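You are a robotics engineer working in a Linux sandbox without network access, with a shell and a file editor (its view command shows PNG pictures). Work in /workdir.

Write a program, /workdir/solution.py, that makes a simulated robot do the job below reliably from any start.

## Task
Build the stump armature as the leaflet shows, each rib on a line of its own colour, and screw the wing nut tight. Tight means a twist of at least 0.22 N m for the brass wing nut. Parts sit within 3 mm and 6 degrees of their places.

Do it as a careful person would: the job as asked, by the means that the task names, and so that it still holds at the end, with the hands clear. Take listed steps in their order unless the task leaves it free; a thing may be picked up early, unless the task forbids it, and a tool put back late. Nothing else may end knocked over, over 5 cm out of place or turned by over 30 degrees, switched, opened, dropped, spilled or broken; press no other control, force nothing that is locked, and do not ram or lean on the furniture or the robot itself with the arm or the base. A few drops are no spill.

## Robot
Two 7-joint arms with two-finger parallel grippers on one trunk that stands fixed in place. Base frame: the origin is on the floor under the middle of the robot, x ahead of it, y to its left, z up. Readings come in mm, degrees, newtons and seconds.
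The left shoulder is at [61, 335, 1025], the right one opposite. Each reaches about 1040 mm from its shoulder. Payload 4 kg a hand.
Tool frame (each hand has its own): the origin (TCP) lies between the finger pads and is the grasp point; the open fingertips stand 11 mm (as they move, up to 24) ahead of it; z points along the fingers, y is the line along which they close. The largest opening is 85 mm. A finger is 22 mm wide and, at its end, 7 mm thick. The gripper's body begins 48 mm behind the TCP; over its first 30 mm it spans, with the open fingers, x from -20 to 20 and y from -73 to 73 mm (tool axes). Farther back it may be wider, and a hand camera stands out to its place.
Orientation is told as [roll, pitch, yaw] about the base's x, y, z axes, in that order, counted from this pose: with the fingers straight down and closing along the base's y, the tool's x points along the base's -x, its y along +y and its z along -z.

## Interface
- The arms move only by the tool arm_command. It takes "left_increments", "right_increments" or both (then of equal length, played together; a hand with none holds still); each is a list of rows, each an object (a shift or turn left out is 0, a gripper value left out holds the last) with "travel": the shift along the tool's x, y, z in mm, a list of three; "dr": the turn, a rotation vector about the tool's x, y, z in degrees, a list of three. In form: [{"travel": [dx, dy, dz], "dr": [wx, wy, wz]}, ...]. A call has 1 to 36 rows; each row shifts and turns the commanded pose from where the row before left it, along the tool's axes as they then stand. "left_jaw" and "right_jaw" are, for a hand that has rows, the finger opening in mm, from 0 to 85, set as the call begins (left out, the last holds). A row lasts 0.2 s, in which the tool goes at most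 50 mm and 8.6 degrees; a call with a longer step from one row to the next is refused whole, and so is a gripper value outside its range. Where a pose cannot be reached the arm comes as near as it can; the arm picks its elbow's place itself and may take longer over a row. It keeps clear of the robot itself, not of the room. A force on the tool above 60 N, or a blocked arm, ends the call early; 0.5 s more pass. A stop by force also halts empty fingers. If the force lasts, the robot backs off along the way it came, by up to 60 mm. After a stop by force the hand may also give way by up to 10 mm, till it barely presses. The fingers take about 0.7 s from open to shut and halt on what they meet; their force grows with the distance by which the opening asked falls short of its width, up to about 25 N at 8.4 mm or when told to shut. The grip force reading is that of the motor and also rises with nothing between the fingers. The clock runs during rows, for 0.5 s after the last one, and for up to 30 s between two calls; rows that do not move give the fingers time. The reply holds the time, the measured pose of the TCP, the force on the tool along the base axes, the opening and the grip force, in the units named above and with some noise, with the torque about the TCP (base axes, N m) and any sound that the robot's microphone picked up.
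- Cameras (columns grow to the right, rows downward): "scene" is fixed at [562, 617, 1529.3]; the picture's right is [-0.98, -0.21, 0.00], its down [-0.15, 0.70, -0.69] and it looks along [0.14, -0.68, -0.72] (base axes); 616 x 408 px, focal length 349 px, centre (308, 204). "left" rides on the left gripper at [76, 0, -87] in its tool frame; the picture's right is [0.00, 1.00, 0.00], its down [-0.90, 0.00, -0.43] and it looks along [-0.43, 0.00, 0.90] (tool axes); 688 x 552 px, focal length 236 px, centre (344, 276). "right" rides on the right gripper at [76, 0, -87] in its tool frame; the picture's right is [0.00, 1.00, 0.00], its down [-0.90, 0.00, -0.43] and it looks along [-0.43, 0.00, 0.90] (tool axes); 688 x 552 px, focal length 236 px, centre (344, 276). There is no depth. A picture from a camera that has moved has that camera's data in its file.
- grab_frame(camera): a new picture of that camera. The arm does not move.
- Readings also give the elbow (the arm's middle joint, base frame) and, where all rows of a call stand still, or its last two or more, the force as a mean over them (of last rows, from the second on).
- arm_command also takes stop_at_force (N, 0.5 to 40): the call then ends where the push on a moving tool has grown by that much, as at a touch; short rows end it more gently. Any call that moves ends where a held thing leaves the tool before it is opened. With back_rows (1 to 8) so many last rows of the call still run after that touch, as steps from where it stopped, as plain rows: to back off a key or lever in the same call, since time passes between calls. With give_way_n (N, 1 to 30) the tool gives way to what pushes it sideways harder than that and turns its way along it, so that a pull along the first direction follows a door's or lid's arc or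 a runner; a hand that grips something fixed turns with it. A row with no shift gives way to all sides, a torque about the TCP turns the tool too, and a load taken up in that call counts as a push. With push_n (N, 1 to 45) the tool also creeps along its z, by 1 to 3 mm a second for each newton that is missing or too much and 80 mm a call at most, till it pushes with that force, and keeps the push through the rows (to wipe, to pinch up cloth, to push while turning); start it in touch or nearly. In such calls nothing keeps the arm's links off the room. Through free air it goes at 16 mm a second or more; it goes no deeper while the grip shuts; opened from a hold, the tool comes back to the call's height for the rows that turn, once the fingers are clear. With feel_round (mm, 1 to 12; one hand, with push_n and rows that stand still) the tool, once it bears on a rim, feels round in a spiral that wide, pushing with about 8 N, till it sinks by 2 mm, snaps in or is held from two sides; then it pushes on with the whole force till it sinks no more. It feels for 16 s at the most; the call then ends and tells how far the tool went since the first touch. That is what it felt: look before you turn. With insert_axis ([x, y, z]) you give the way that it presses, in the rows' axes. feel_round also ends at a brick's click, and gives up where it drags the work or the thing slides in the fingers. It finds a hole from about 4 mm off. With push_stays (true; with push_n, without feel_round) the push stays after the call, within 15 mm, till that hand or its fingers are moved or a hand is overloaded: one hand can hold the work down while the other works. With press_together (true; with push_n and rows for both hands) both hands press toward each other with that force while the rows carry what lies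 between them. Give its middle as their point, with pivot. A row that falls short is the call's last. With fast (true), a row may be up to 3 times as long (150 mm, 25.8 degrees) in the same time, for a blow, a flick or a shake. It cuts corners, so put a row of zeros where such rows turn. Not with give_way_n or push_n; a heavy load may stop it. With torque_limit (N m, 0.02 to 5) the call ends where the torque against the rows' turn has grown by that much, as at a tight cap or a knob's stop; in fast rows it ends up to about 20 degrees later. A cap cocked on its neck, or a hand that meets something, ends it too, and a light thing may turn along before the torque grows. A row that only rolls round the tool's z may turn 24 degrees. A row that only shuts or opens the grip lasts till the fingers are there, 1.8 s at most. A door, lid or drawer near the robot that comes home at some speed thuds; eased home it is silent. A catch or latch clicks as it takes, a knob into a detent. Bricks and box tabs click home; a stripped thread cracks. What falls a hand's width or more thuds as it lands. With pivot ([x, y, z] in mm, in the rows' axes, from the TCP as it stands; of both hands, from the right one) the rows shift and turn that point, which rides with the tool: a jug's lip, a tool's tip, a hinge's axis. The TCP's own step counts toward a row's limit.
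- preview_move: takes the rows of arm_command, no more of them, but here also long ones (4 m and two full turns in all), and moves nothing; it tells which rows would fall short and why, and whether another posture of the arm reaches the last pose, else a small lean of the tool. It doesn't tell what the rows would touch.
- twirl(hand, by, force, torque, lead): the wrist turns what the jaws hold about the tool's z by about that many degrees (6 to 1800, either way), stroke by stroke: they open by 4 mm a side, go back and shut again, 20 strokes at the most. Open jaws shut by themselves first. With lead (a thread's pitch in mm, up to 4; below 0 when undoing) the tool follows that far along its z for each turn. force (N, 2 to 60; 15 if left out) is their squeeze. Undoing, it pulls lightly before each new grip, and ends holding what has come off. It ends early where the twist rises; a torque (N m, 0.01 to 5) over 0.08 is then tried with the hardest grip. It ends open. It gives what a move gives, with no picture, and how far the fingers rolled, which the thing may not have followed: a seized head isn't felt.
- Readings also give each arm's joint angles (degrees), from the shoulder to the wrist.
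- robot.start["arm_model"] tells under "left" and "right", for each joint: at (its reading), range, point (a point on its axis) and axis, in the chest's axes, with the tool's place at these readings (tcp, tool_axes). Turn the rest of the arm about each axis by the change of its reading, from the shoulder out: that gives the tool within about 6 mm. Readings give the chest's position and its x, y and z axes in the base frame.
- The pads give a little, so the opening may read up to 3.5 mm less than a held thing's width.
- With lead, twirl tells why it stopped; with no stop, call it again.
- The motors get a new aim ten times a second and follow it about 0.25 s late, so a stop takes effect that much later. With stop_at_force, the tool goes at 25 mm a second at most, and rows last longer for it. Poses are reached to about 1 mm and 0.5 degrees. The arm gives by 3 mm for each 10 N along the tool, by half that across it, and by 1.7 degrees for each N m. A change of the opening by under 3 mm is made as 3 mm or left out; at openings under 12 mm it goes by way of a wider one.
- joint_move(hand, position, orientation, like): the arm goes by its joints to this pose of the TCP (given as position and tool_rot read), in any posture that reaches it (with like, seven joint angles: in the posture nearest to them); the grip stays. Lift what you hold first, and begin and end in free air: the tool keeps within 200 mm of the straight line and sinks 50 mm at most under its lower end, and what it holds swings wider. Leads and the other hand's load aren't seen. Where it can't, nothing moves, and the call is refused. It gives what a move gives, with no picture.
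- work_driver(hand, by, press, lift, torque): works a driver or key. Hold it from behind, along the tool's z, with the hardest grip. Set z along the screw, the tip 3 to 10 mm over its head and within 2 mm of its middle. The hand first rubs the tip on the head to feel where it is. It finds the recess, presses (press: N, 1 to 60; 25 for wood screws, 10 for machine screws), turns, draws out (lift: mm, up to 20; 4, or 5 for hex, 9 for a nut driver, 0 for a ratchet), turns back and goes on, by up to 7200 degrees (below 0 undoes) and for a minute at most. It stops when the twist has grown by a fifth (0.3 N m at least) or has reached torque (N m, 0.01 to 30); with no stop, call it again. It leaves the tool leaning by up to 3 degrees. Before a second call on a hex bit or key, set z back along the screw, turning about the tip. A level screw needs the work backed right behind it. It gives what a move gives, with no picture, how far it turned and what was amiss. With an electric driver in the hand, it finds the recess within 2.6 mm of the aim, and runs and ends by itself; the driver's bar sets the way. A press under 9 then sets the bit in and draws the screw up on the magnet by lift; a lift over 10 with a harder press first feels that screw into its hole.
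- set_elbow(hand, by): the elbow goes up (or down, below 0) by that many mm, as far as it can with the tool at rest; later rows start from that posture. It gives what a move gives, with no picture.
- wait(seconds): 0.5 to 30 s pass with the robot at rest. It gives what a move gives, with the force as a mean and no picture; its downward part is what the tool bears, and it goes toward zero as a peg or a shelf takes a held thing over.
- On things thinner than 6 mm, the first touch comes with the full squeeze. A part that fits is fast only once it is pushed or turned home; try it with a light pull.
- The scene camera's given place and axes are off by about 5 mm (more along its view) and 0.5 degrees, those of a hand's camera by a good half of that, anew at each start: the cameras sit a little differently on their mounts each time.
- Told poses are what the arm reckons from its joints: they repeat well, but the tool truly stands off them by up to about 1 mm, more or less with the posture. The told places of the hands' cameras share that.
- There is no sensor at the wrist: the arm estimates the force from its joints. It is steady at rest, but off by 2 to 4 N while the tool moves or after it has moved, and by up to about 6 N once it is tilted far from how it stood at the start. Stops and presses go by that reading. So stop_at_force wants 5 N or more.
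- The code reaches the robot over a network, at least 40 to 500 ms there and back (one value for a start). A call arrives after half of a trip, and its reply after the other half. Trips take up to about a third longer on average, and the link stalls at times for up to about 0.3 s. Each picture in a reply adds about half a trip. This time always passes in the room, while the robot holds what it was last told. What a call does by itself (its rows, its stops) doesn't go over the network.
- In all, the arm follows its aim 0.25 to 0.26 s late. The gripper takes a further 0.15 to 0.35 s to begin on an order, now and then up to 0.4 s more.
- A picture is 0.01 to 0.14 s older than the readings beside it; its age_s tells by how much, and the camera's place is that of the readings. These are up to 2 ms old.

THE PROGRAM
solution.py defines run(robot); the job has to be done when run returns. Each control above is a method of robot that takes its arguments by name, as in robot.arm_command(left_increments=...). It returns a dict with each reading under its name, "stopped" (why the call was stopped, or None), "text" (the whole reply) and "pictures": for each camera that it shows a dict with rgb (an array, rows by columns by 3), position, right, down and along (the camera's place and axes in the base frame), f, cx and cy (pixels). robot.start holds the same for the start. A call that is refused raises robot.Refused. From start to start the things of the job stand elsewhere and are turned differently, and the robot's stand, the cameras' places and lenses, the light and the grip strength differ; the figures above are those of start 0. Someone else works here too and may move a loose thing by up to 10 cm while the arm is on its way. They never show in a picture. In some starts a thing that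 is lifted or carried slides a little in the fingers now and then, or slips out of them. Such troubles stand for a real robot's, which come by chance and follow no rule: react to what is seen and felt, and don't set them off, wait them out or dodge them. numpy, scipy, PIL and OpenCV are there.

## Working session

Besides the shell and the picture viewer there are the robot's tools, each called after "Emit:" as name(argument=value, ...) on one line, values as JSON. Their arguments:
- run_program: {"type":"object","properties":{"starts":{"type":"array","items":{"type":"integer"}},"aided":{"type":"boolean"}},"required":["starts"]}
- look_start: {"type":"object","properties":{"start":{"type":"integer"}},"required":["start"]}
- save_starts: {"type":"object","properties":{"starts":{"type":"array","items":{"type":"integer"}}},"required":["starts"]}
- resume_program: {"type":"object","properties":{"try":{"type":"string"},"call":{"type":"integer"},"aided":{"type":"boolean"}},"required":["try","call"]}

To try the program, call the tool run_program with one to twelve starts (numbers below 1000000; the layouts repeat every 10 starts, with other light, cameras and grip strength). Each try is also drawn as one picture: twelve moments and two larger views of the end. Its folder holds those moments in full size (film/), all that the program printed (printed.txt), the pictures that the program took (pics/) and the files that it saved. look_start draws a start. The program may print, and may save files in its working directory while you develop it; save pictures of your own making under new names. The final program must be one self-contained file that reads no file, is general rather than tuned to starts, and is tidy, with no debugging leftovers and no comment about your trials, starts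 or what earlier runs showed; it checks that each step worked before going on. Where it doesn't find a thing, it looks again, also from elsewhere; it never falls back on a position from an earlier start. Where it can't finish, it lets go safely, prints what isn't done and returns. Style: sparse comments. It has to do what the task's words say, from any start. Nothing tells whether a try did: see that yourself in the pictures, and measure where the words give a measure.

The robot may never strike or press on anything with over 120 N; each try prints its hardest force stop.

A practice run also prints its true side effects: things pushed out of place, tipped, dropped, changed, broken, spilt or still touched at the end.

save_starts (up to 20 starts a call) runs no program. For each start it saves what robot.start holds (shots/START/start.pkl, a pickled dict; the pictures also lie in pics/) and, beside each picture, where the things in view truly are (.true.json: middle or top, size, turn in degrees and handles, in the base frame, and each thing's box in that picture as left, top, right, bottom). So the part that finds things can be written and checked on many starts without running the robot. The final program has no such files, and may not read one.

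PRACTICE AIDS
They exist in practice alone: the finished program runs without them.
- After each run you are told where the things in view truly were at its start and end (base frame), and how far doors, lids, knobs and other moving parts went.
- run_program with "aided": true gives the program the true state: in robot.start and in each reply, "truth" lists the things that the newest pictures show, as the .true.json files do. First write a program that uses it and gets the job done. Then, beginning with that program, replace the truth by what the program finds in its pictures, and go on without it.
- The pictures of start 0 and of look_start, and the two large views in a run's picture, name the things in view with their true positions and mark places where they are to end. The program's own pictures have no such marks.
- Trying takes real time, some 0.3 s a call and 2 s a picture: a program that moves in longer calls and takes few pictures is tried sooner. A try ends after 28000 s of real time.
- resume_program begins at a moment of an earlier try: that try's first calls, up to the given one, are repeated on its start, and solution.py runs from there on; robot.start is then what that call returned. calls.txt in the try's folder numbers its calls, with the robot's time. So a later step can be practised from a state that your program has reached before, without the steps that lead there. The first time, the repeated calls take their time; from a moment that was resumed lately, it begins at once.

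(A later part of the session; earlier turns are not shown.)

```bash
cd /workdir; ls; wc -l src/*.py; cat mk.sh
```

```text
__pycache__
dv.py
e1.py
e2.py
e3.py
e4.py
ed.py
exp1.py
exp2.py
exp3.py
explore_old.py
fake.py
geo.py
kin.py
ld.py
lg.sh
lib0.py
lib1.py
mk.sh
mont.py
mounts.pkl
names.py
p1.py
p2.py
p3.py
p4.py
p5.py
p6.py
p7.py
p8.py
p9.py
pics
rs.py
runs
shots
solution.py
src
src_020
start0
t1.py
t10.py
t11.py
t12.py
t13.py
t14.py
t15.py
t16.py
t17.py
t18.py
t19.py
t2.py
t20.py
t21.py
t22.py
t23.py
t24.py
t25.py
t26.py
t27.py
t28.py
t29.py
t3.py
t30.py
t31.py
t32.py
t33.py
t34.py
t35.py
t36.py
t37.py
t38.py
t4.py
t5.py
t6.py
t7.py
t8.py
t9.py
tr.sh
v
x41.py
x41a.py
   84 src/a_head.py
  224 src/b_arm.py
   93 src/c_view.py
  225 src/d_shape.py
  239 src/e_find.py
  722 src/j_job.py
   41 src/z_dev.py
 1628 total
#!/bin/sh
cd /workdir
if [ "$1" = final ]; then cat src/[a-y]_*.py | grep -v '#DEV' | sed 's/^#FIN//' > solution.py; else cat src/[a-z]_*.py > solution.py; fi
python3 -m py_compile solution.py && wc -l solution.py
```

```bash
cd /workdir; cat src/a_head.py src/b_arm.py
```

```text
from contextlib import suppress
from copy import copy
from functools import cached_property
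from itertools import product

import cv2
import numpy as np
from scipy import ndimage
from scipy.spatial import cKDTree
from scipy.spatial.transform import Rotation as Rot

TABLE = 740.0
RACK = 746.0
DECK = 764.0
TIP = 929.0
UP = np.array([0.0, 0.0, 1.0])
FLIP = np.diag([-1.0, 1.0, -1.0])


class Failed(Exception):
    """The job cannot be finished."""


class Again(Failed):
    """A step went wrong and has to be tried anew."""


def rot(axis, deg):
    c, s = np.cos(np.radians(deg)), np.sin(np.radians(deg))
    return np.array({'x': [[1, 0, 0], [0, c, -s], [0, s, c]],
                     'y': [[c, 0, s], [0, 1, 0], [-s, 0, c]],
                     'z': [[c, -s, 0], [s, c, 0], [0, 0, 1]]}[axis], float)


def spin(v):
    return Rot.from_rotvec(v, degrees=True).as_matrix()


def unspin(R):
    return Rot.from_matrix(R).as_rotvec(degrees=True)


def wrap(a, period=360.0):
    return (a + period / 2) % period - period / 2


def norm(v):
    return float(np.linalg.norm(v))


def unit(v):
    return np.asarray(v, float) / max(norm(v), 1e-9)


def way(az):
    return np.array([np.cos(np.radians(az)), np.sin(np.radians(az)), 0.0])


def azimuth(v):
    return float(np.degrees(np.arctan2(v[1], v[0])))


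def at(p, z):
    return np.array([p[0], p[1], z], float)


def grid(xs, ys, zs):
    return np.stack(np.meshgrid(xs, ys, zs), -1).reshape(-1, 3).astype(float)


def pointing(axis):
    """Axes with z along this one and x level."""
    x = unit(np.cross(UP, axis) + [1e-6, 0, 0])
    return np.array([x, np.cross(axis, x), axis]).T


def tool(az, tilt):
    """Tool axes with the camera towards az and the fingers tilted from straight down that way."""
    return rot('z', az) @ rot('y', -tilt) @ np.diag([1.0, -1.0, -1.0])


def tip_reach(opening):
    return float(np.interp(opening, [12, 25, 40, 60, 85], [23.5, 23.2, 21.7, 18.0, 10.5]))

# ---------------------------------------------------------------- arms

class Arm:
    LIMITS = np.array([175, 126, 175, 145, 175, 117, 175.0])
    UPPER, FORE, HAND = 420.8, 314.3, 309.5

    def __init__(self, robot, side):
        self.robot, self.side = robot, side
        self.sign = 1 if side == 'left' else -1
        self.shoulder = np.array([60.0, 331.0 * self.sign, 1025.0])
        self.mount, self.wood = np.zeros(6), None
        self.held = self.taken = self.lost = None
        self.read(robot.start)
        self.aim, self.aim_R = self.p, self.R
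        C, M = camera_pose((robot.start['pictures'].get(side) or robot.grab_frame(camera=side)['pictures'][side]))
        self.camera = self.R.T @ (C - self.p), self.R.T @ M

    def read(self, reply):
        s = self.side
        self.reply = reply
        self.p = np.array(reply[s + '_position'], float)
        self.R = Rot.from_euler('xyz', reply[s + '_tool_rot'], degrees=True).as_matrix() @ FLIP
        self.force = np.array(reply[s + '_wrist_force'], float)
        self.twist = reply[s + '_torque'][2]
        self.width = reply[s + '_gripper_width']
        self.joints = np.array(reply[s + '_joint angles'], float)
        self.stopped = reply['stopped']

    def check_hold(self):
        if self.held and self.width < 1:
            self.lose(self.held.on(self), 'slipped out')

    def lose(self, thing, how):
        self.held, self.lost = None, thing
        raise Again(f'the {thing.kind.name} {how}')

    def facing(self, p):
        return azimuth(np.asarray(p) - self.shoulder)

    def bearing(self, az, p):
        """An azimuth at p, unwrapped to the range through which the wrist can turn."""
        middle = self.facing(p) + 10 * self.sign
        return middle + wrap(az - middle)

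    def heading(self, p, R):
        return self.bearing(azimuth(R[:, 0] + np.cross(UP, R[:, 1])), p)

    def eased(self, p, R):
        """The pose, leaning towards the shoulder by as much as the reach asks."""
        leans = (spin(a * way(self.facing(p) - 90)) @ R for a in range(0, 45, 3))
        return p, next((Q for Q in leans if norm(p - self.HAND * Q[:, 2] - self.shoulder) < 712), R)

    def raised(self, p, R):
        return self.eased(p + 150 * UP, R)

    def holding(self, thing):
        """The pose of the hand that puts what it holds there."""
        R = thing.R @ self.held.R.T
        return thing.p - R @ self.held.p, R

    def postures(self, p, R):
        """Elbow-up joint angles for a pose, each with a cost that grows near the limits of the arm."""
        wrist = p - self.HAND * R[:, 2]
        a, b, d = self.UPPER, self.FORE, norm(wrist - self.shoulder)
        if not 250 < d < 728:
            return []
        n = (wrist - self.shoulder) / d
        up = unit(UP - n * n[2])
        along = (a * a - b * b + d * d) / (2 * d)
        found = []
        for swivel in range(-60, 61, 15):
            out = up * np.cos(np.radians(swivel)) + np.cross(n, up) * np.sin(np.radians(swivel))
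            u = (n * along + np.sqrt(a * a - along ** 2) * out) / a
            q1, q2 = azimuth(u), np.degrees(np.arccos(u[2]))
            A = rot('z', q1) @ rot('y', q2)
            g = A.T @ (n * d - u * a) / b
            q3, q4 = azimuth(g), np.degrees(np.arccos(g[2]))
            M = (A @ rot('z', q3) @ rot('y', q4)).T @ R @ np.diag([-1.0, -1.0, 1.0])
            q5, q6, q7 = azimuth(M[:, 2]), np.degrees(np.arccos(M[2, 2])), azimuth([-M[2, 0], M[2, 1]])
            for w in ((q5, q6, q7), (wrap(q5 + 180), -q6, wrap(q7 + 180))):
                q = np.array([-q1, q2, q3, q4, *w]) * [self.sign, 1, self.sign, 1, self.sign, 1, self.sign]
                cramp = np.sum(np.maximum(0, 20 - self.LIMITS + abs(q)) ** 2) / 60 + max(0, d - 700) ** 2 / 150
                if self.side == 'right':
                    cramp += min(30, max(0, 25 - q[5])) ** 2 / 60
                found.append((abs(swivel) / 30 + abs(q[4]) / 90 + cramp, q))
        return found

    def strain(self, p, R):
        return min((cost for cost, _ in self.postures(p, R)), default=1e3)

    def jump(self, p, R):
        rpy = Rot.from_matrix(R @ FLIP).as_euler('xyz', degrees=True).tolist()
        for _, like in sorted(self.postures(p, R), key=lambda c: c[0] + abs(c[1] - self.joints).sum() / 500)[:4]:
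            if norm(self.p - p) < 4 and abs(like - self.joints).max() < 35:
                return
            try:
                self.read(self.robot.joint_move(hand=self.side, position=p.tolist(), orientation=rpy,
                                                like=like.tolist()))
            except self.robot.Refused:
                log('REFUSED', p, self.joints, like)  #DEV
                continue
            self.aim, self.aim_R = (self.p, self.R) if self.stopped else (p, R)
            trace(self, 'jump', p, R)  #DEV
            return self.check_hold()
        self.go((p, R))

    def turn_to(self, p, R):
        """How far the wrist has to turn about the upright to get to a pose, the turn of the whole arm aside."""
        return self.heading(p, R) - self.facing(p) - self.heading(self.aim, self.aim_R) + self.facing(self.aim)

    def between(self, p0, R0, p1, R1, step, turn):
        """Poses along a straight line; the wrist turns the way that keeps its last joint in range."""
        az0, az1 = self.heading(p0, R0), self.heading(p1, R1)
        off = az0 - self.facing(p0)
        if p0 is self.aim and abs(off) > 140 and off * self.sign * self.joints[6] > 0:
            az0 -= 360 * np.sign(off)
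        d_az = wrap(az1 - az0) if abs(wrap(az1 - az0)) < 25 else az1 - az0
        rest0 = rot('z', -az0) @ R0
        lean = unspin(rot('z', -az1) @ R1 @ rest0.T)
        n = int(max(1, np.ceil(norm(p1 - p0) / step), np.ceil((abs(d_az) + norm(lean)) / turn)))
        return [(p0 + (p1 - p0) * k, rot('z', az0 + d_az * k) @ spin(lean * k) @ rest0)
                for k in np.arange(1, n + 1) / n]

    def play(self, poses, jaw=None, **options):
        for i in range(0, len(poses), 36):
            rows = []
            for p, R in poses[i:i + 36]:
                rows.append({'travel': (self.aim_R.T @ (p - self.aim)).tolist(),
                             'dr': unspin(self.aim_R.T @ R).tolist()})
                self.aim, self.aim_R = p, R
            call = {self.side + '_increments': rows, **options}
            if jaw is not None and i == 0:
                call[self.side + '_jaw'] = float(jaw)
            self.read(self.robot.arm_command(**call))
            if self.stopped or options.keys() & {'push_n', 'give_way_n'}:
                self.aim, self.aim_R = self.p, self.R
                break
        trace(self, 'play', *poses[-1], options)  #DEV
        self.check_hold()
        if self.stopped and not options:
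            raise Again('the arm met something on its way')
        return not self.stopped

    def go(self, *stops, jaw=None, step=40.0, turn=8.0, **options):
        """Move through stops, each a position or a (position, axes) pair; False if something stopped the arm."""
        poses, p0, R0 = [], self.aim, self.aim_R
        for stop in stops:
            p1, R1 = stop if isinstance(stop, tuple) else (stop, R0)
            p1 = np.array(p1, float)
            poses += self.between(p0, R0, p1, R1, step, turn)
            p0, R0 = p1, R1
        done = self.play(poses, jaw, **options)
        if done and not options and norm(self.p - self.aim) < 12:
            trust = 0.5 if norm(self.p - self.aim) < 1.5 else 0.85
            self.aim = self.aim + trust * (self.p - self.aim)
            self.aim_R = spin(trust * unspin(self.R @ self.aim_R.T)) @ self.aim_R
        return done

    def travel(self, p, R, over=990.0, jaw=None):
        """Up to the height over, across, and down; a wide turn is made by the joints, lest the elbow swing out."""
        if abs(self.turn_to(p, R)) > 70:
            self.go(self.eased(at(self.aim, 1050), self.aim_R))
            self.jump(*self.eased(at(p, 1050), R))
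        stops = [self.eased(at(self.aim, over), self.aim_R)] * int(self.aim[2] < over - 5)
        stops += [self.eased(at(p, over), R)] * int(p[2] < over - 5)
        return self.go(*stops * (norm(at(p - self.aim, 0)) > 25), (p, R), jaw=jaw)

    def probe(self, p, force, fine=12.0):
        """Go straight towards p, slowly at the end, and stop at a touch; True if there was one."""
        R, near = self.aim_R, p + min(fine, norm(self.aim - p)) * unit(self.aim - p)
        poses = self.between(self.aim, R, near, R, 40, 8) + self.between(near, R, p, R, 2.5, 8)
        return not self.play(poses, stop_at_force=force)

    def feel(self, axis, push, wide):
        """Feel round for a hole along an axis, and push into it."""
        self.play([(self.aim, self.aim_R)] * 3, push_n=push, feel_round=wide, insert_axis=(self.R.T @ axis).tolist())

    def roll(self, by, step, jaw=None, sink=0.0, rest=0, **options):
        """Turn about the fingers' line, once they have had the time to reach a new opening."""
        shares = [0] * 4 * (jaw is not None) + [*np.linspace(0, 1, int(np.ceil(abs(by) / step)) + 1)[1:]] + [1] * rest
        return self.play([(self.aim - k * sink * UP, self.aim_R @ rot('z', k * by)) for k in shares], jaw, **options)

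    def settle(self, p, R, within=0.6):
        for _ in range(3):
            if norm(self.p - p) < within and norm(unspin(self.R @ R.T)) < 0.6:
                break
            self.go((p, R))

    def grip(self, opening):
        if opening:
            self.held = None
        self.play([(self.aim, self.aim_R)], opening)

    def look(self):
        pic = self.robot.grab_frame(camera=self.side)['pictures'][self.side]
        C, M = camera_pose(pic)
        self.R = spin(unspin(M @ self.camera[1].T))
        self.p = C - self.R @ self.camera[0]
        view = View(pic, self)
        keep(view, self)  #DEV
        return view


def hand_boxes(opening):
    tip, y = tip_reach(opening), opening / 2
    return np.array([(-11, 11, y, y + 7, tip - 9, tip), (-11, 11, y, y + 11, tip - 36, tip - 9),
                     (-20, 20, y - 6, y + 13, -80, tip - 37), (-14, 14, y, y + 33, -80, tip - 43),
                     (-38, 38, 0, 45, -130, -72), (-52, 86, 0, 20, -126, -82), (-46, 46, 0, 46, -330, -126)])


def clearance(p, R, opening, points):
    """The least distance of the hand at a pose from the points."""
    boxes, q = hand_boxes(opening), (points - p) @ R
    q[:, 1] = abs(q[:, 1])
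    outside = np.maximum(0, np.maximum(boxes[:, None, ::2] - q, q - boxes[:, None, 1::2]))
    return float(np.sqrt((outside ** 2).sum(2).min(initial=1e4)))


def headroom(p, R, opening):
    """The heights of the fingertips and of the rest of the hand over the table."""
    ends = hand_boxes(opening).reshape(-1, 3, 2) * np.array([R[2, 0], -abs(R[2, 1]), R[2, 2]])[:, None]
    heights = p[2] - TABLE + ends.min(2).sum(1)
    return heights[:2].min(), heights[2:].min()
```

```bash
cd /workdir; cat src/c_view.py src/d_shape.py
```

```text
# ---------------------------------------------------------------- pictures

def lookup(image, uv, outside=0.0):
    flat = np.asarray(uv, np.float32).reshape(-1, 2)
    n = len(flat)
    grid = np.pad(flat, ((0, -n % 512 or 512), (0, 0))).reshape(-1, 512, 2)
    found = cv2.remap(image, grid, None, cv2.INTER_LINEAR, borderValue=(outside,) * 3)
    return found.reshape(-1, *image.shape[2:])[:n].reshape(np.shape(uv)[:-1] + image.shape[2:])


def camera_pose(pic):
    return np.array(pic['position'], float), np.array([pic[k] for k in ('right', 'down', 'along')], float).T


class View:
    """A picture of a hand camera; colours are taken relative to the table's."""

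    def __init__(self, pic, arm):
        self.p, self.R, self.width = arm.p, arm.R, arm.width
        self.f, self.mid = pic['f'], np.array([pic['cx'], pic['cy']]) - 0.5
        self.told = camera_pose(pic)
        self.remount(arm.mount)
        rgb = cv2.GaussianBlur(np.asarray(pic['rgb'], np.float32), (0, 0), 0.7)
        self.free = self.past_hand(rgb.shape[:2])
        if arm.wood is None:
            uv = self.project(np.mgrid[540:820:8, -500:400:8, TABLE:TABLE + 1].reshape(3, -1).T)
            arm.wood = np.median(lookup(rgb, uv)[lookup(self.free, uv) > 0.9], axis=0)
        rgb = rgb / arm.wood
        self.rgb = rgb / np.percentile(rgb[::4, ::4, 1][self.free[::4, ::4] > 0], 70).astype(np.float32)
        r, g, b = np.log(cv2.GaussianBlur(self.rgb, (0, 0), 0.6) + 0.06).transpose(2, 0, 1)
        self.warm, self.cool, self.light = r - g, b - g, g

    @cached_property
    def steep(self):
        """How much of an edge lies at or next to each pixel, for eight ways across it."""
        level = cv2.blur(self.rgb.mean(2), (7, 7)) + 0.4
        gx, gy = (cv2.Sobel(self.rgb, cv2.CV_32F, *d, scale=1 / 8) for d in ((1, 0), (0, 1)))
        xx, xy, yy = ((a * b).sum(2) for a, b in ((gx, gx), (gx, gy), (gy, gy)))
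        strength = np.sqrt(xx + yy) / level
        strength = np.clip((strength - 0.02) / 0.06, 0, 1) ** 0.7 * np.minimum(1, strength / cv2.dilate(strength + 1e-6, np.ones((5, 5)))) ** 2
        angle = np.arctan2(2 * xy, xx - yy)
        return np.array([cv2.dilate(strength * np.maximum(0, np.cos(angle - k * np.pi / 4)), np.ones((2, 2)))
                         for k in range(8)])

    @cached_property
    def tints(self):
        warm, cool = self.warm, self.cool
        dim = cv2.morphologyEx(self.light, cv2.MORPH_CLOSE, np.ones((61, 61))) - self.light
        brass = (-cool - 0.25 - np.maximum(warm - 0.05, 0)) / 0.1
        signs = {'red': (warm - 0.3) / 0.15,
                 'blue': np.minimum(cool - 0.3, -warm * 1.5 - 0.1) / 0.15,
                 'green': np.minimum(-warm - 0.25, 0.5 - cool) / 0.15,
                 'grey': np.minimum((dim - 0.3) / 0.3, (0.25 - abs(warm)) / 0.1),
                 'brown': np.minimum(np.minimum(warm - 0.06, 0.5 - warm) / 0.06, 1.5 - brass),
                 'brass': brass,
                 'pale': np.minimum(0.2 - abs(warm), 0.25 - abs(cool)) / 0.08}
        return {name: np.clip(sign, 0, 1) for name, sign in signs.items()}

    def past(self, clouds):
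        """The same view with each of these clouds of points, and what lies behind it, blanked out."""
        view = copy(self)
        view.free = self.free.copy()
        for cloud in clouds:
            uv = np.clip(self.project(cloud), -2000, 2000)
            cv2.fillConvexPoly(view.free, cv2.convexHull(np.round(uv).astype(np.int32)), 0)
        view.free = cv2.erode(view.free, np.ones((5, 5)))
        return view

    def remount(self, mount):
        self.C = self.told[0] + self.R @ mount[:3]
        self.M = spin(self.R @ mount[3:]) @ self.told[1]

    def project(self, P):
        q = (np.asarray(P, float) - self.C) @ self.M
        return self.mid + self.f * q[..., :2] / np.maximum(q[..., 2:], 1e-3)

    def past_hand(self, shape):
        free = np.ones(shape, np.float32)
        free[int(self.mid[1] + 0.8 * self.f):] = free[:2] = free[:, :2] = free[:, -2:] = 0
        tip, y = tip_reach(self.width), self.width / 2
        parts = [[(38, 0, -75), (38, 45, -75), (18, 0, -48), (18, 30, -48), (-30, 0, -48), (-30, 45, -75)],
                 [(x, y + dy, tip + dz) for x in (-12, 12) for dy, dz in ((-1, 1), (9, 1), (-1, -40), (17, -40))],
                 [(x, v, z) for x in (-20, 20) for v, z in ((y, tip - 42), (y + 26, tip - 46), (8, -80), (70, -80))]]
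        for side in (1, -1):
            for part in parts:
                uv = self.project(self.p + np.array(part) * [1, side, 1] @ self.R.T)
                cv2.fillConvexPoly(free, cv2.convexHull(np.round(uv).astype(np.int32)), 0)
        return free

    def sees(self, P):
        return lookup(self.free, self.project(P)) > 0.9


# ---------------------------------------------------------------- shapes and their fit to pictures

def ring(radius, sides=36, start=0.0):
    return np.array([radius * way(start + a)[:2] for a in np.arange(sides) * 360 / sides])


def prism(outline, low, high, origin=(0, 0, 0), axes=np.eye(3), hole=False, taper=0.0):
    return np.array(outline, float), low, high, np.array(origin, float), np.array(axes, float), hole, taper


class Shape:
    """A union of prisms (outlines run counterclockwise; a prism of no height is paint)."""

    def __init__(self, *prisms, pitch=2.5):
        rows = []
        for outline, low, high, origin, axes, hole, taper in prisms:
            corners = np.pad(outline, ((0, 0), (0, 1)))
            sides, rises = np.roll(corners, -1, 0) - corners, max(high - low, 1e-6) * UP - taper * corners
            normals = np.array([unit(n) for n in np.cross(sides, rises)]) * (-1 if hole else 1)
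            local = []
            for i, (corner, side, rise, normal) in enumerate(zip(corners, sides, rises, normals)):
                for z, size, face in ((high, 1 - taper, UP), (low, 1, -UP))[:1 + (high > low)]:
                    for k in self.spread(norm(side), pitch):
                        local.append([size * (corner + k * side) + z * UP, unit(side), face,
                                      normal if high > low else face, 0])
                if high > low and not hole:
                    for k in self.spread(high - low, pitch):
                        local.append([corner + low * UP + k * rise, unit(rise), normal, normals[i - 1],
                                      normal @ normals[i - 1] > 0.9])
            rows += [np.concatenate([origin + axes @ r[0], *(axes @ v for v in r[1:4]), r[4:]]) for r in local]
        self.points, self.tangents, self.n1, self.n2, smooth = np.split(np.array(rows), [3, 6, 9, 12], 1)
        self.smooth = smooth[:, 0] > 0
        self.middle = (self.points.min(0) + self.points.max(0)) / 2
        self.corner = np.floor(self.points.min(0)) - 2
        cells = self.corner + np.moveaxis(np.indices((self.points.max(0) + 4 - self.corner).astype(int)), 0, -1)
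        solid = np.zeros(cells.shape[:3], bool)
        for outline, low, high, origin, axes, hole, taper in prisms:
            q = (cells - origin) @ axes
            q[..., :2] /= 1 - taper * np.clip((q[..., 2:] - low) / max(high - low, 1), 0, 1)
            stencil = cv2.fillPoly(np.zeros((1200, 1200), np.uint8), [np.round(outline * 4 + 600).astype(np.int32)], 1)
            i = np.clip(np.round(q[..., :2] * 4 + 600).astype(int), 0, 1199)
            within = (stencil[i[..., 1], i[..., 0]] > 0) & (q[..., 2] >= low) & (q[..., 2] <= high) & (high > low)
            solid = solid & ~within if hole else solid | within
        self.solid = ndimage.binary_erosion(solid)
        self.body = np.random.default_rng(0).permutation(cells[self.solid])[:200]

    @staticmethod
    def spread(length, pitch):
        n = max(1, round(length / pitch))
        return (np.arange(n) + 0.5) / n

    def covers(self, P, eye):
        """Whether the shape lies between the points and the eye, all in its own frame."""
        d = (eye - P) / np.linalg.norm(eye - P, axis=1, keepdims=True)
        i = np.round(P[:, None] + d[:, None] * np.geomspace(1.5, 130, 36)[:, None] - self.corner).astype(int)
        return self.solid[tuple(np.moveaxis(np.clip(i, 0, np.array(self.solid.shape) - 1), -1, 0))].any(1)

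    def edges(self, view, p, R, masked=True):
        eye = (view.C - p) @ R
        a, b = (np.sum((eye - self.points) * n, 1) > 0 for n in (self.n1, self.n2))
        shown = np.flatnonzero(np.where(self.smooth, a ^ b, a | b))
        if masked:
            shown = shown[view.sees(p + self.points[shown] @ R.T)]
        shown = shown[~self.covers(self.points[shown], eye)]
        return self.points[shown], self.tangents[shown]


def across(view, P, T):
    """Where edge points lie in the picture, and the way across each edge there."""
    uv = view.project(P)
    t = view.project(P + 0.5 * T) - uv
    return uv, t[:, ::-1] * [1, -1] / (np.linalg.norm(t, axis=1, keepdims=True) + 1e-9)


def matches(view, P, T, reach):
    """The best edge within reach (pixels) of each point: its place, its normal and the trust in it."""
    uv, n = across(view, P, T)
    s = np.arange(-reach - 1, reach + 1.1, 0.5)
    line = uv[:, None] + n[:, None] * s[:, None]
    profile = sum(lookup(view.rgb, line + k * n[:, None, ::-1] * [1, -1]) for k in (-1, 0, 1)) / 3
    steep = np.linalg.norm(profile[:, 2:] - profile[:, :-2], axis=2) / (profile.mean((1, 2))[:, None] + 0.4)
    a, b, c, s = steep[:, :-2], steep[:, 1:-1], steep[:, 2:], s[2:-2]
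    worth = np.minimum(b, 0.1 + 0.3 * b) * ((b >= a) & (b > c)) * np.exp(-0.7 * (s / reach) ** 2)
    k = worth.argmax(1)
    a, b, c, worth = (v[np.arange(len(k)), k] for v in (a, b, c, worth))
    offset = s[k] + 0.25 * (a - c) / np.minimum(a - 2 * b + c, -1e-6) * (worth > 0)
    return uv + n * offset[:, None], n, np.clip((b - 0.02) / 0.04, 0, 1) * (worth > 0)


def pad_edges():
    inner, outer, corner, heel, face, tip = 44.05, 49.1, 7.7, -26.35, 42.7, 11.15
    ends = np.array([[(11, inner, heel), (11, inner, corner)], [(11, outer, 0), (11, outer, corner)],
                     [(11, inner, corner), (11, outer, corner)], [(11, inner, heel), (11, outer, heel)],
                     [(-11, face, -17), (-11, face, corner)], [(-11, face, tip), (11, face, tip)]])
    ends = np.concatenate([ends, ends * [1, -1, 1]])
    return np.array([(a + k * (b - a), unit(b - a)) for a, b in ends for k in np.linspace(0.2, 0.8, 8)]).swapaxes(0, 1)


def fit(shape, views, p, R, slack, reaches=(5, 3, 2, 2), frame=np.eye(3), arm=None, pads=False):
    """Move a pose onto the edges in the views; slack bounds its shifts and turns along the frame's axes.

    With an arm, the mount of its camera is found as well. Returns the pose and the share of edges met.
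    """
    slack = np.concatenate([slack, [6, 6, 10, 0.6, 0.6, 0.6] if arm else np.zeros(6)])
    axes = np.flatnonzero(slack)
    x = np.concatenate([np.zeros(6), arm.mount if arm else np.zeros(6)])

    def pose(x):
        for view in views if arm else ():
            view.remount(x[6:])
        return p + frame @ x[:3], spin(frame @ x[3:6]) @ R

    def misses(x):
        q, Q = pose(x)
        return np.concatenate([np.sum((v.project(P if fixed else q + P @ Q.T) - uv) * n, 1)
                               for v, fixed, P, uv, n, _ in found])

    for reach in reaches:
        q, Q = pose(x)
        seen = [(v, *shape.edges(v, q, Q)) for v in views]
        found = [(v, False, P, *matches(v, q + P @ Q.T, T @ Q.T, reach)) for v, P, T in seen if len(P) > 4]
        if not found:
            return p, R, 0.0
        for v in views if pads else ():
            P, T = pad_edges() @ v.R.T
            found.append((v, True, v.p + P, *matches(v, v.p + P, T, reach)))
        trust = np.concatenate([f[-1] for f in found])
        e = misses(x)
        J = np.array([(misses(x + 0.05 * np.eye(12)[i]) - e) / 0.05 for i in axes]).T.reshape(len(e), -1)
        step, prior = np.zeros(len(axes)), 16 / slack[axes] ** 2
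        for scale in (0.6 * reach, 0.4 * reach, 0.25 * reach, 0.25 * reach):
            w = trust / (1 + ((e + J @ step) / scale) ** 2)
            step = -np.linalg.solve(J.T @ (J * w[:, None]) + np.diag(prior), J.T @ (w * e) + prior * x[axes])
        x[axes] += step
    if arm:
        arm.mount = x[6:]
    return *pose(x), float(np.mean(trust * (abs(misses(x)) < 1.2)))


def scan(view, shape, poses, area, tints, keep=6):
    """The likeliest places in an area (x0, x1, y0, y1) for a shape in any of the poses (height, axes).

    Each of the tints is a map of a colour, with the points of the shape that bear that colour.
    """
    size = np.array(view.free.shape[::-1]) - 1
    tints = [(tint * view.free, P[::len(P) // 24 + 1]) for tint, P in tints]

    def pixels(places, P):
        uv = view.project(places[:, None] + P)
        return tuple(np.clip(np.round(uv), 0, size).astype(int).transpose(2, 0, 1)[::-1])

    hits = []
    xs, ys = (np.linspace(a, b, int(np.ceil((b - a) / 70)) + 1) for a, b in (area[:2], area[2:]))
    for (x0, x1), (y0, y1), (z, R) in product(zip(xs, xs[1:]), zip(ys, ys[1:]), poses):
        middle = np.array([(x0 + x1) / 2, (y0 + y1) / 2, z])
        depth = (middle + R @ shape.middle - view.C) @ view.M[:, 2]
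        v, u = pixels(grid((x0, x1), (y0, y1), [z]), tints[0][1] @ R.T)
        if depth < 60 or tints[0][0][v.min():v.max(), u.min():u.max()].sum() < 10:
            continue
        cell = 2.0 * max(depth, 100) / view.f
        places = grid(np.arange(x0, x1, cell), np.arange(y0, y1, cell), [z])
        colour = np.ones(len(places))
        for tint, P in tints:
            where = pixels(places, P @ R.T)
            colour *= tint[where].sum(1) / np.maximum(view.free[where].sum(1), 0.5 * len(P))
        places, colour = places[colour > 0.25], colour[colour > 0.25]
        if not len(places):
            continue
        P, T = shape.edges(view, places.mean(0), R, masked=False)
        some = np.random.default_rng(0).permutation(len(P))[:90]
        n = across(view, places.mean(0) + P[some] @ R.T, T[some] @ R.T)[1]
        where = pixels(places, P[some] @ R.T)
        steep = view.steep[(np.round(np.arctan2(n[:, 1], n[:, 0]) * 8 / np.pi).astype(int) % 8, *where)]
        score = colour * (steep * view.free[where]).sum(1) / np.maximum(view.free[where].sum(1), 0.7 * len(some))
        for _ in range(2):
            k = score.argmax()
            hits.append((score[k], places[k], R))
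            score = score * (np.linalg.norm(places - places[k], axis=1) > 14)
    best = []
    for score, p, R in sorted(hits, key=lambda hit: -hit[0]):
        if len(best) < keep and all(norm(p + R @ shape.middle - q - Q @ shape.middle) > 14 for _, q, Q in best):
            best.append((score, p, R))
    return best


def slotted(radius):
    mouth = np.sqrt(radius ** 2 - 49)
    side = [(34, 4.9), (mouth - 3.5, 4.9), (mouth, 7)]
    gap = np.degrees(np.arcsin(7 / radius))
    tooth = [(x, -y) for x, y in side[::-1]] + side + [radius * way(a)[:2] for a in np.linspace(gap, 60 - gap, 9)[1:-1]]
    outline = np.concatenate([np.array(tooth) @ rot('z', a)[:2, :2].T for a in range(0, 360, 60)])
    return Shape(prism(outline, 0, 8.5), prism(ring(13.5), 8.5, 24), prism(ring(7.2, 6, 30), 0, 24, hole=True))


def box(x0, x1, y0, y1):
    return [(x0, y0), (x1, y0), (x1, y1), (x0, y1)]


def rib(outer, *extras):
    """The origin is the foot of the inner edge; x runs outward."""
    notch = [(0, 11.7), (2.3, 9.7), (10, 9.7), (10, -0.7), (2.3, -0.7), (0, -2.7)]
    outline = [(0, 0), *outer, (45, 104), (48, 122), (11, 122), (11, 131), (0, 131)]
    outline += [(u, h + level) for level in (108, 64, 20) for u, h in notch]
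    paint = [prism(box(-8, 8, low, high), 4.5, 4.5, (30, 0, 0), rot('z', a) @ ON_EDGE)
             for a in (0, 180) for low, high in ((30, 100), (110, 122))]
    return Shape(prism(outline, -4.5, 4.5, axes=ON_EDGE), prism(box(22, 38, -4.5, 4.5), 122, 122), *paint, *extras)


ON_EDGE = rot('x', 90)
PIN_FOOT, PIN_AXES = np.array([58, 0, 61.3]), rot('y', 40)
RED = rib([(78, 0), (78, 10), (60, 22), (50, 38), (45, 58)])
BLUE = rib([(56, 0), (55.5, 8), (45, 22), (45, 30), (66, 54.6), (50, 68), (45, 76)],
           prism(ring(2.5, 16), 0, 19.6, PIN_FOOT, PIN_AXES))
WING = [(8.5, 1), (21, 9), (21.5, 17), (17, 22.5), (12, 20), (7, 10)]
NUT = Shape(prism(ring(9.3, 24), 0, 10, taper=0.21), prism(ring(4, 16), 0, 10, hole=True),
            *(prism(WING, -1.8, 1.8, axes=rot('z', a) @ ON_EDGE) for a in (0, 180)), pitch=1.5)
LINES = Shape(*(prism(box(58.2, 104.85, -6.35, 6.35), 0, 0, axes=rot('z', a)) for a in range(0, 360, 60)))
ROD = Shape(prism(ring(6.9, 6, 30), 0, 145), prism(ring(3, 16), 145, 164))
LARGE, SMALL = slotted(56), slotted(46)
SPACER = Shape(prism(ring(12), 0, 20), prism(ring(7.65, 24), 0, 20, hole=True))
CAP = Shape(prism(ring(42.9, 48), 0, 12.5), prism(ring(13.4), 12.5, 28.5), prism(ring(3.9, 12), 0, 28.5, hole=True))
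STUB = Shape(prism(ring(9.4, 24), 0, 45))
FLAT = np.array([15, 15, 0, 0, 0, 15.0])
```

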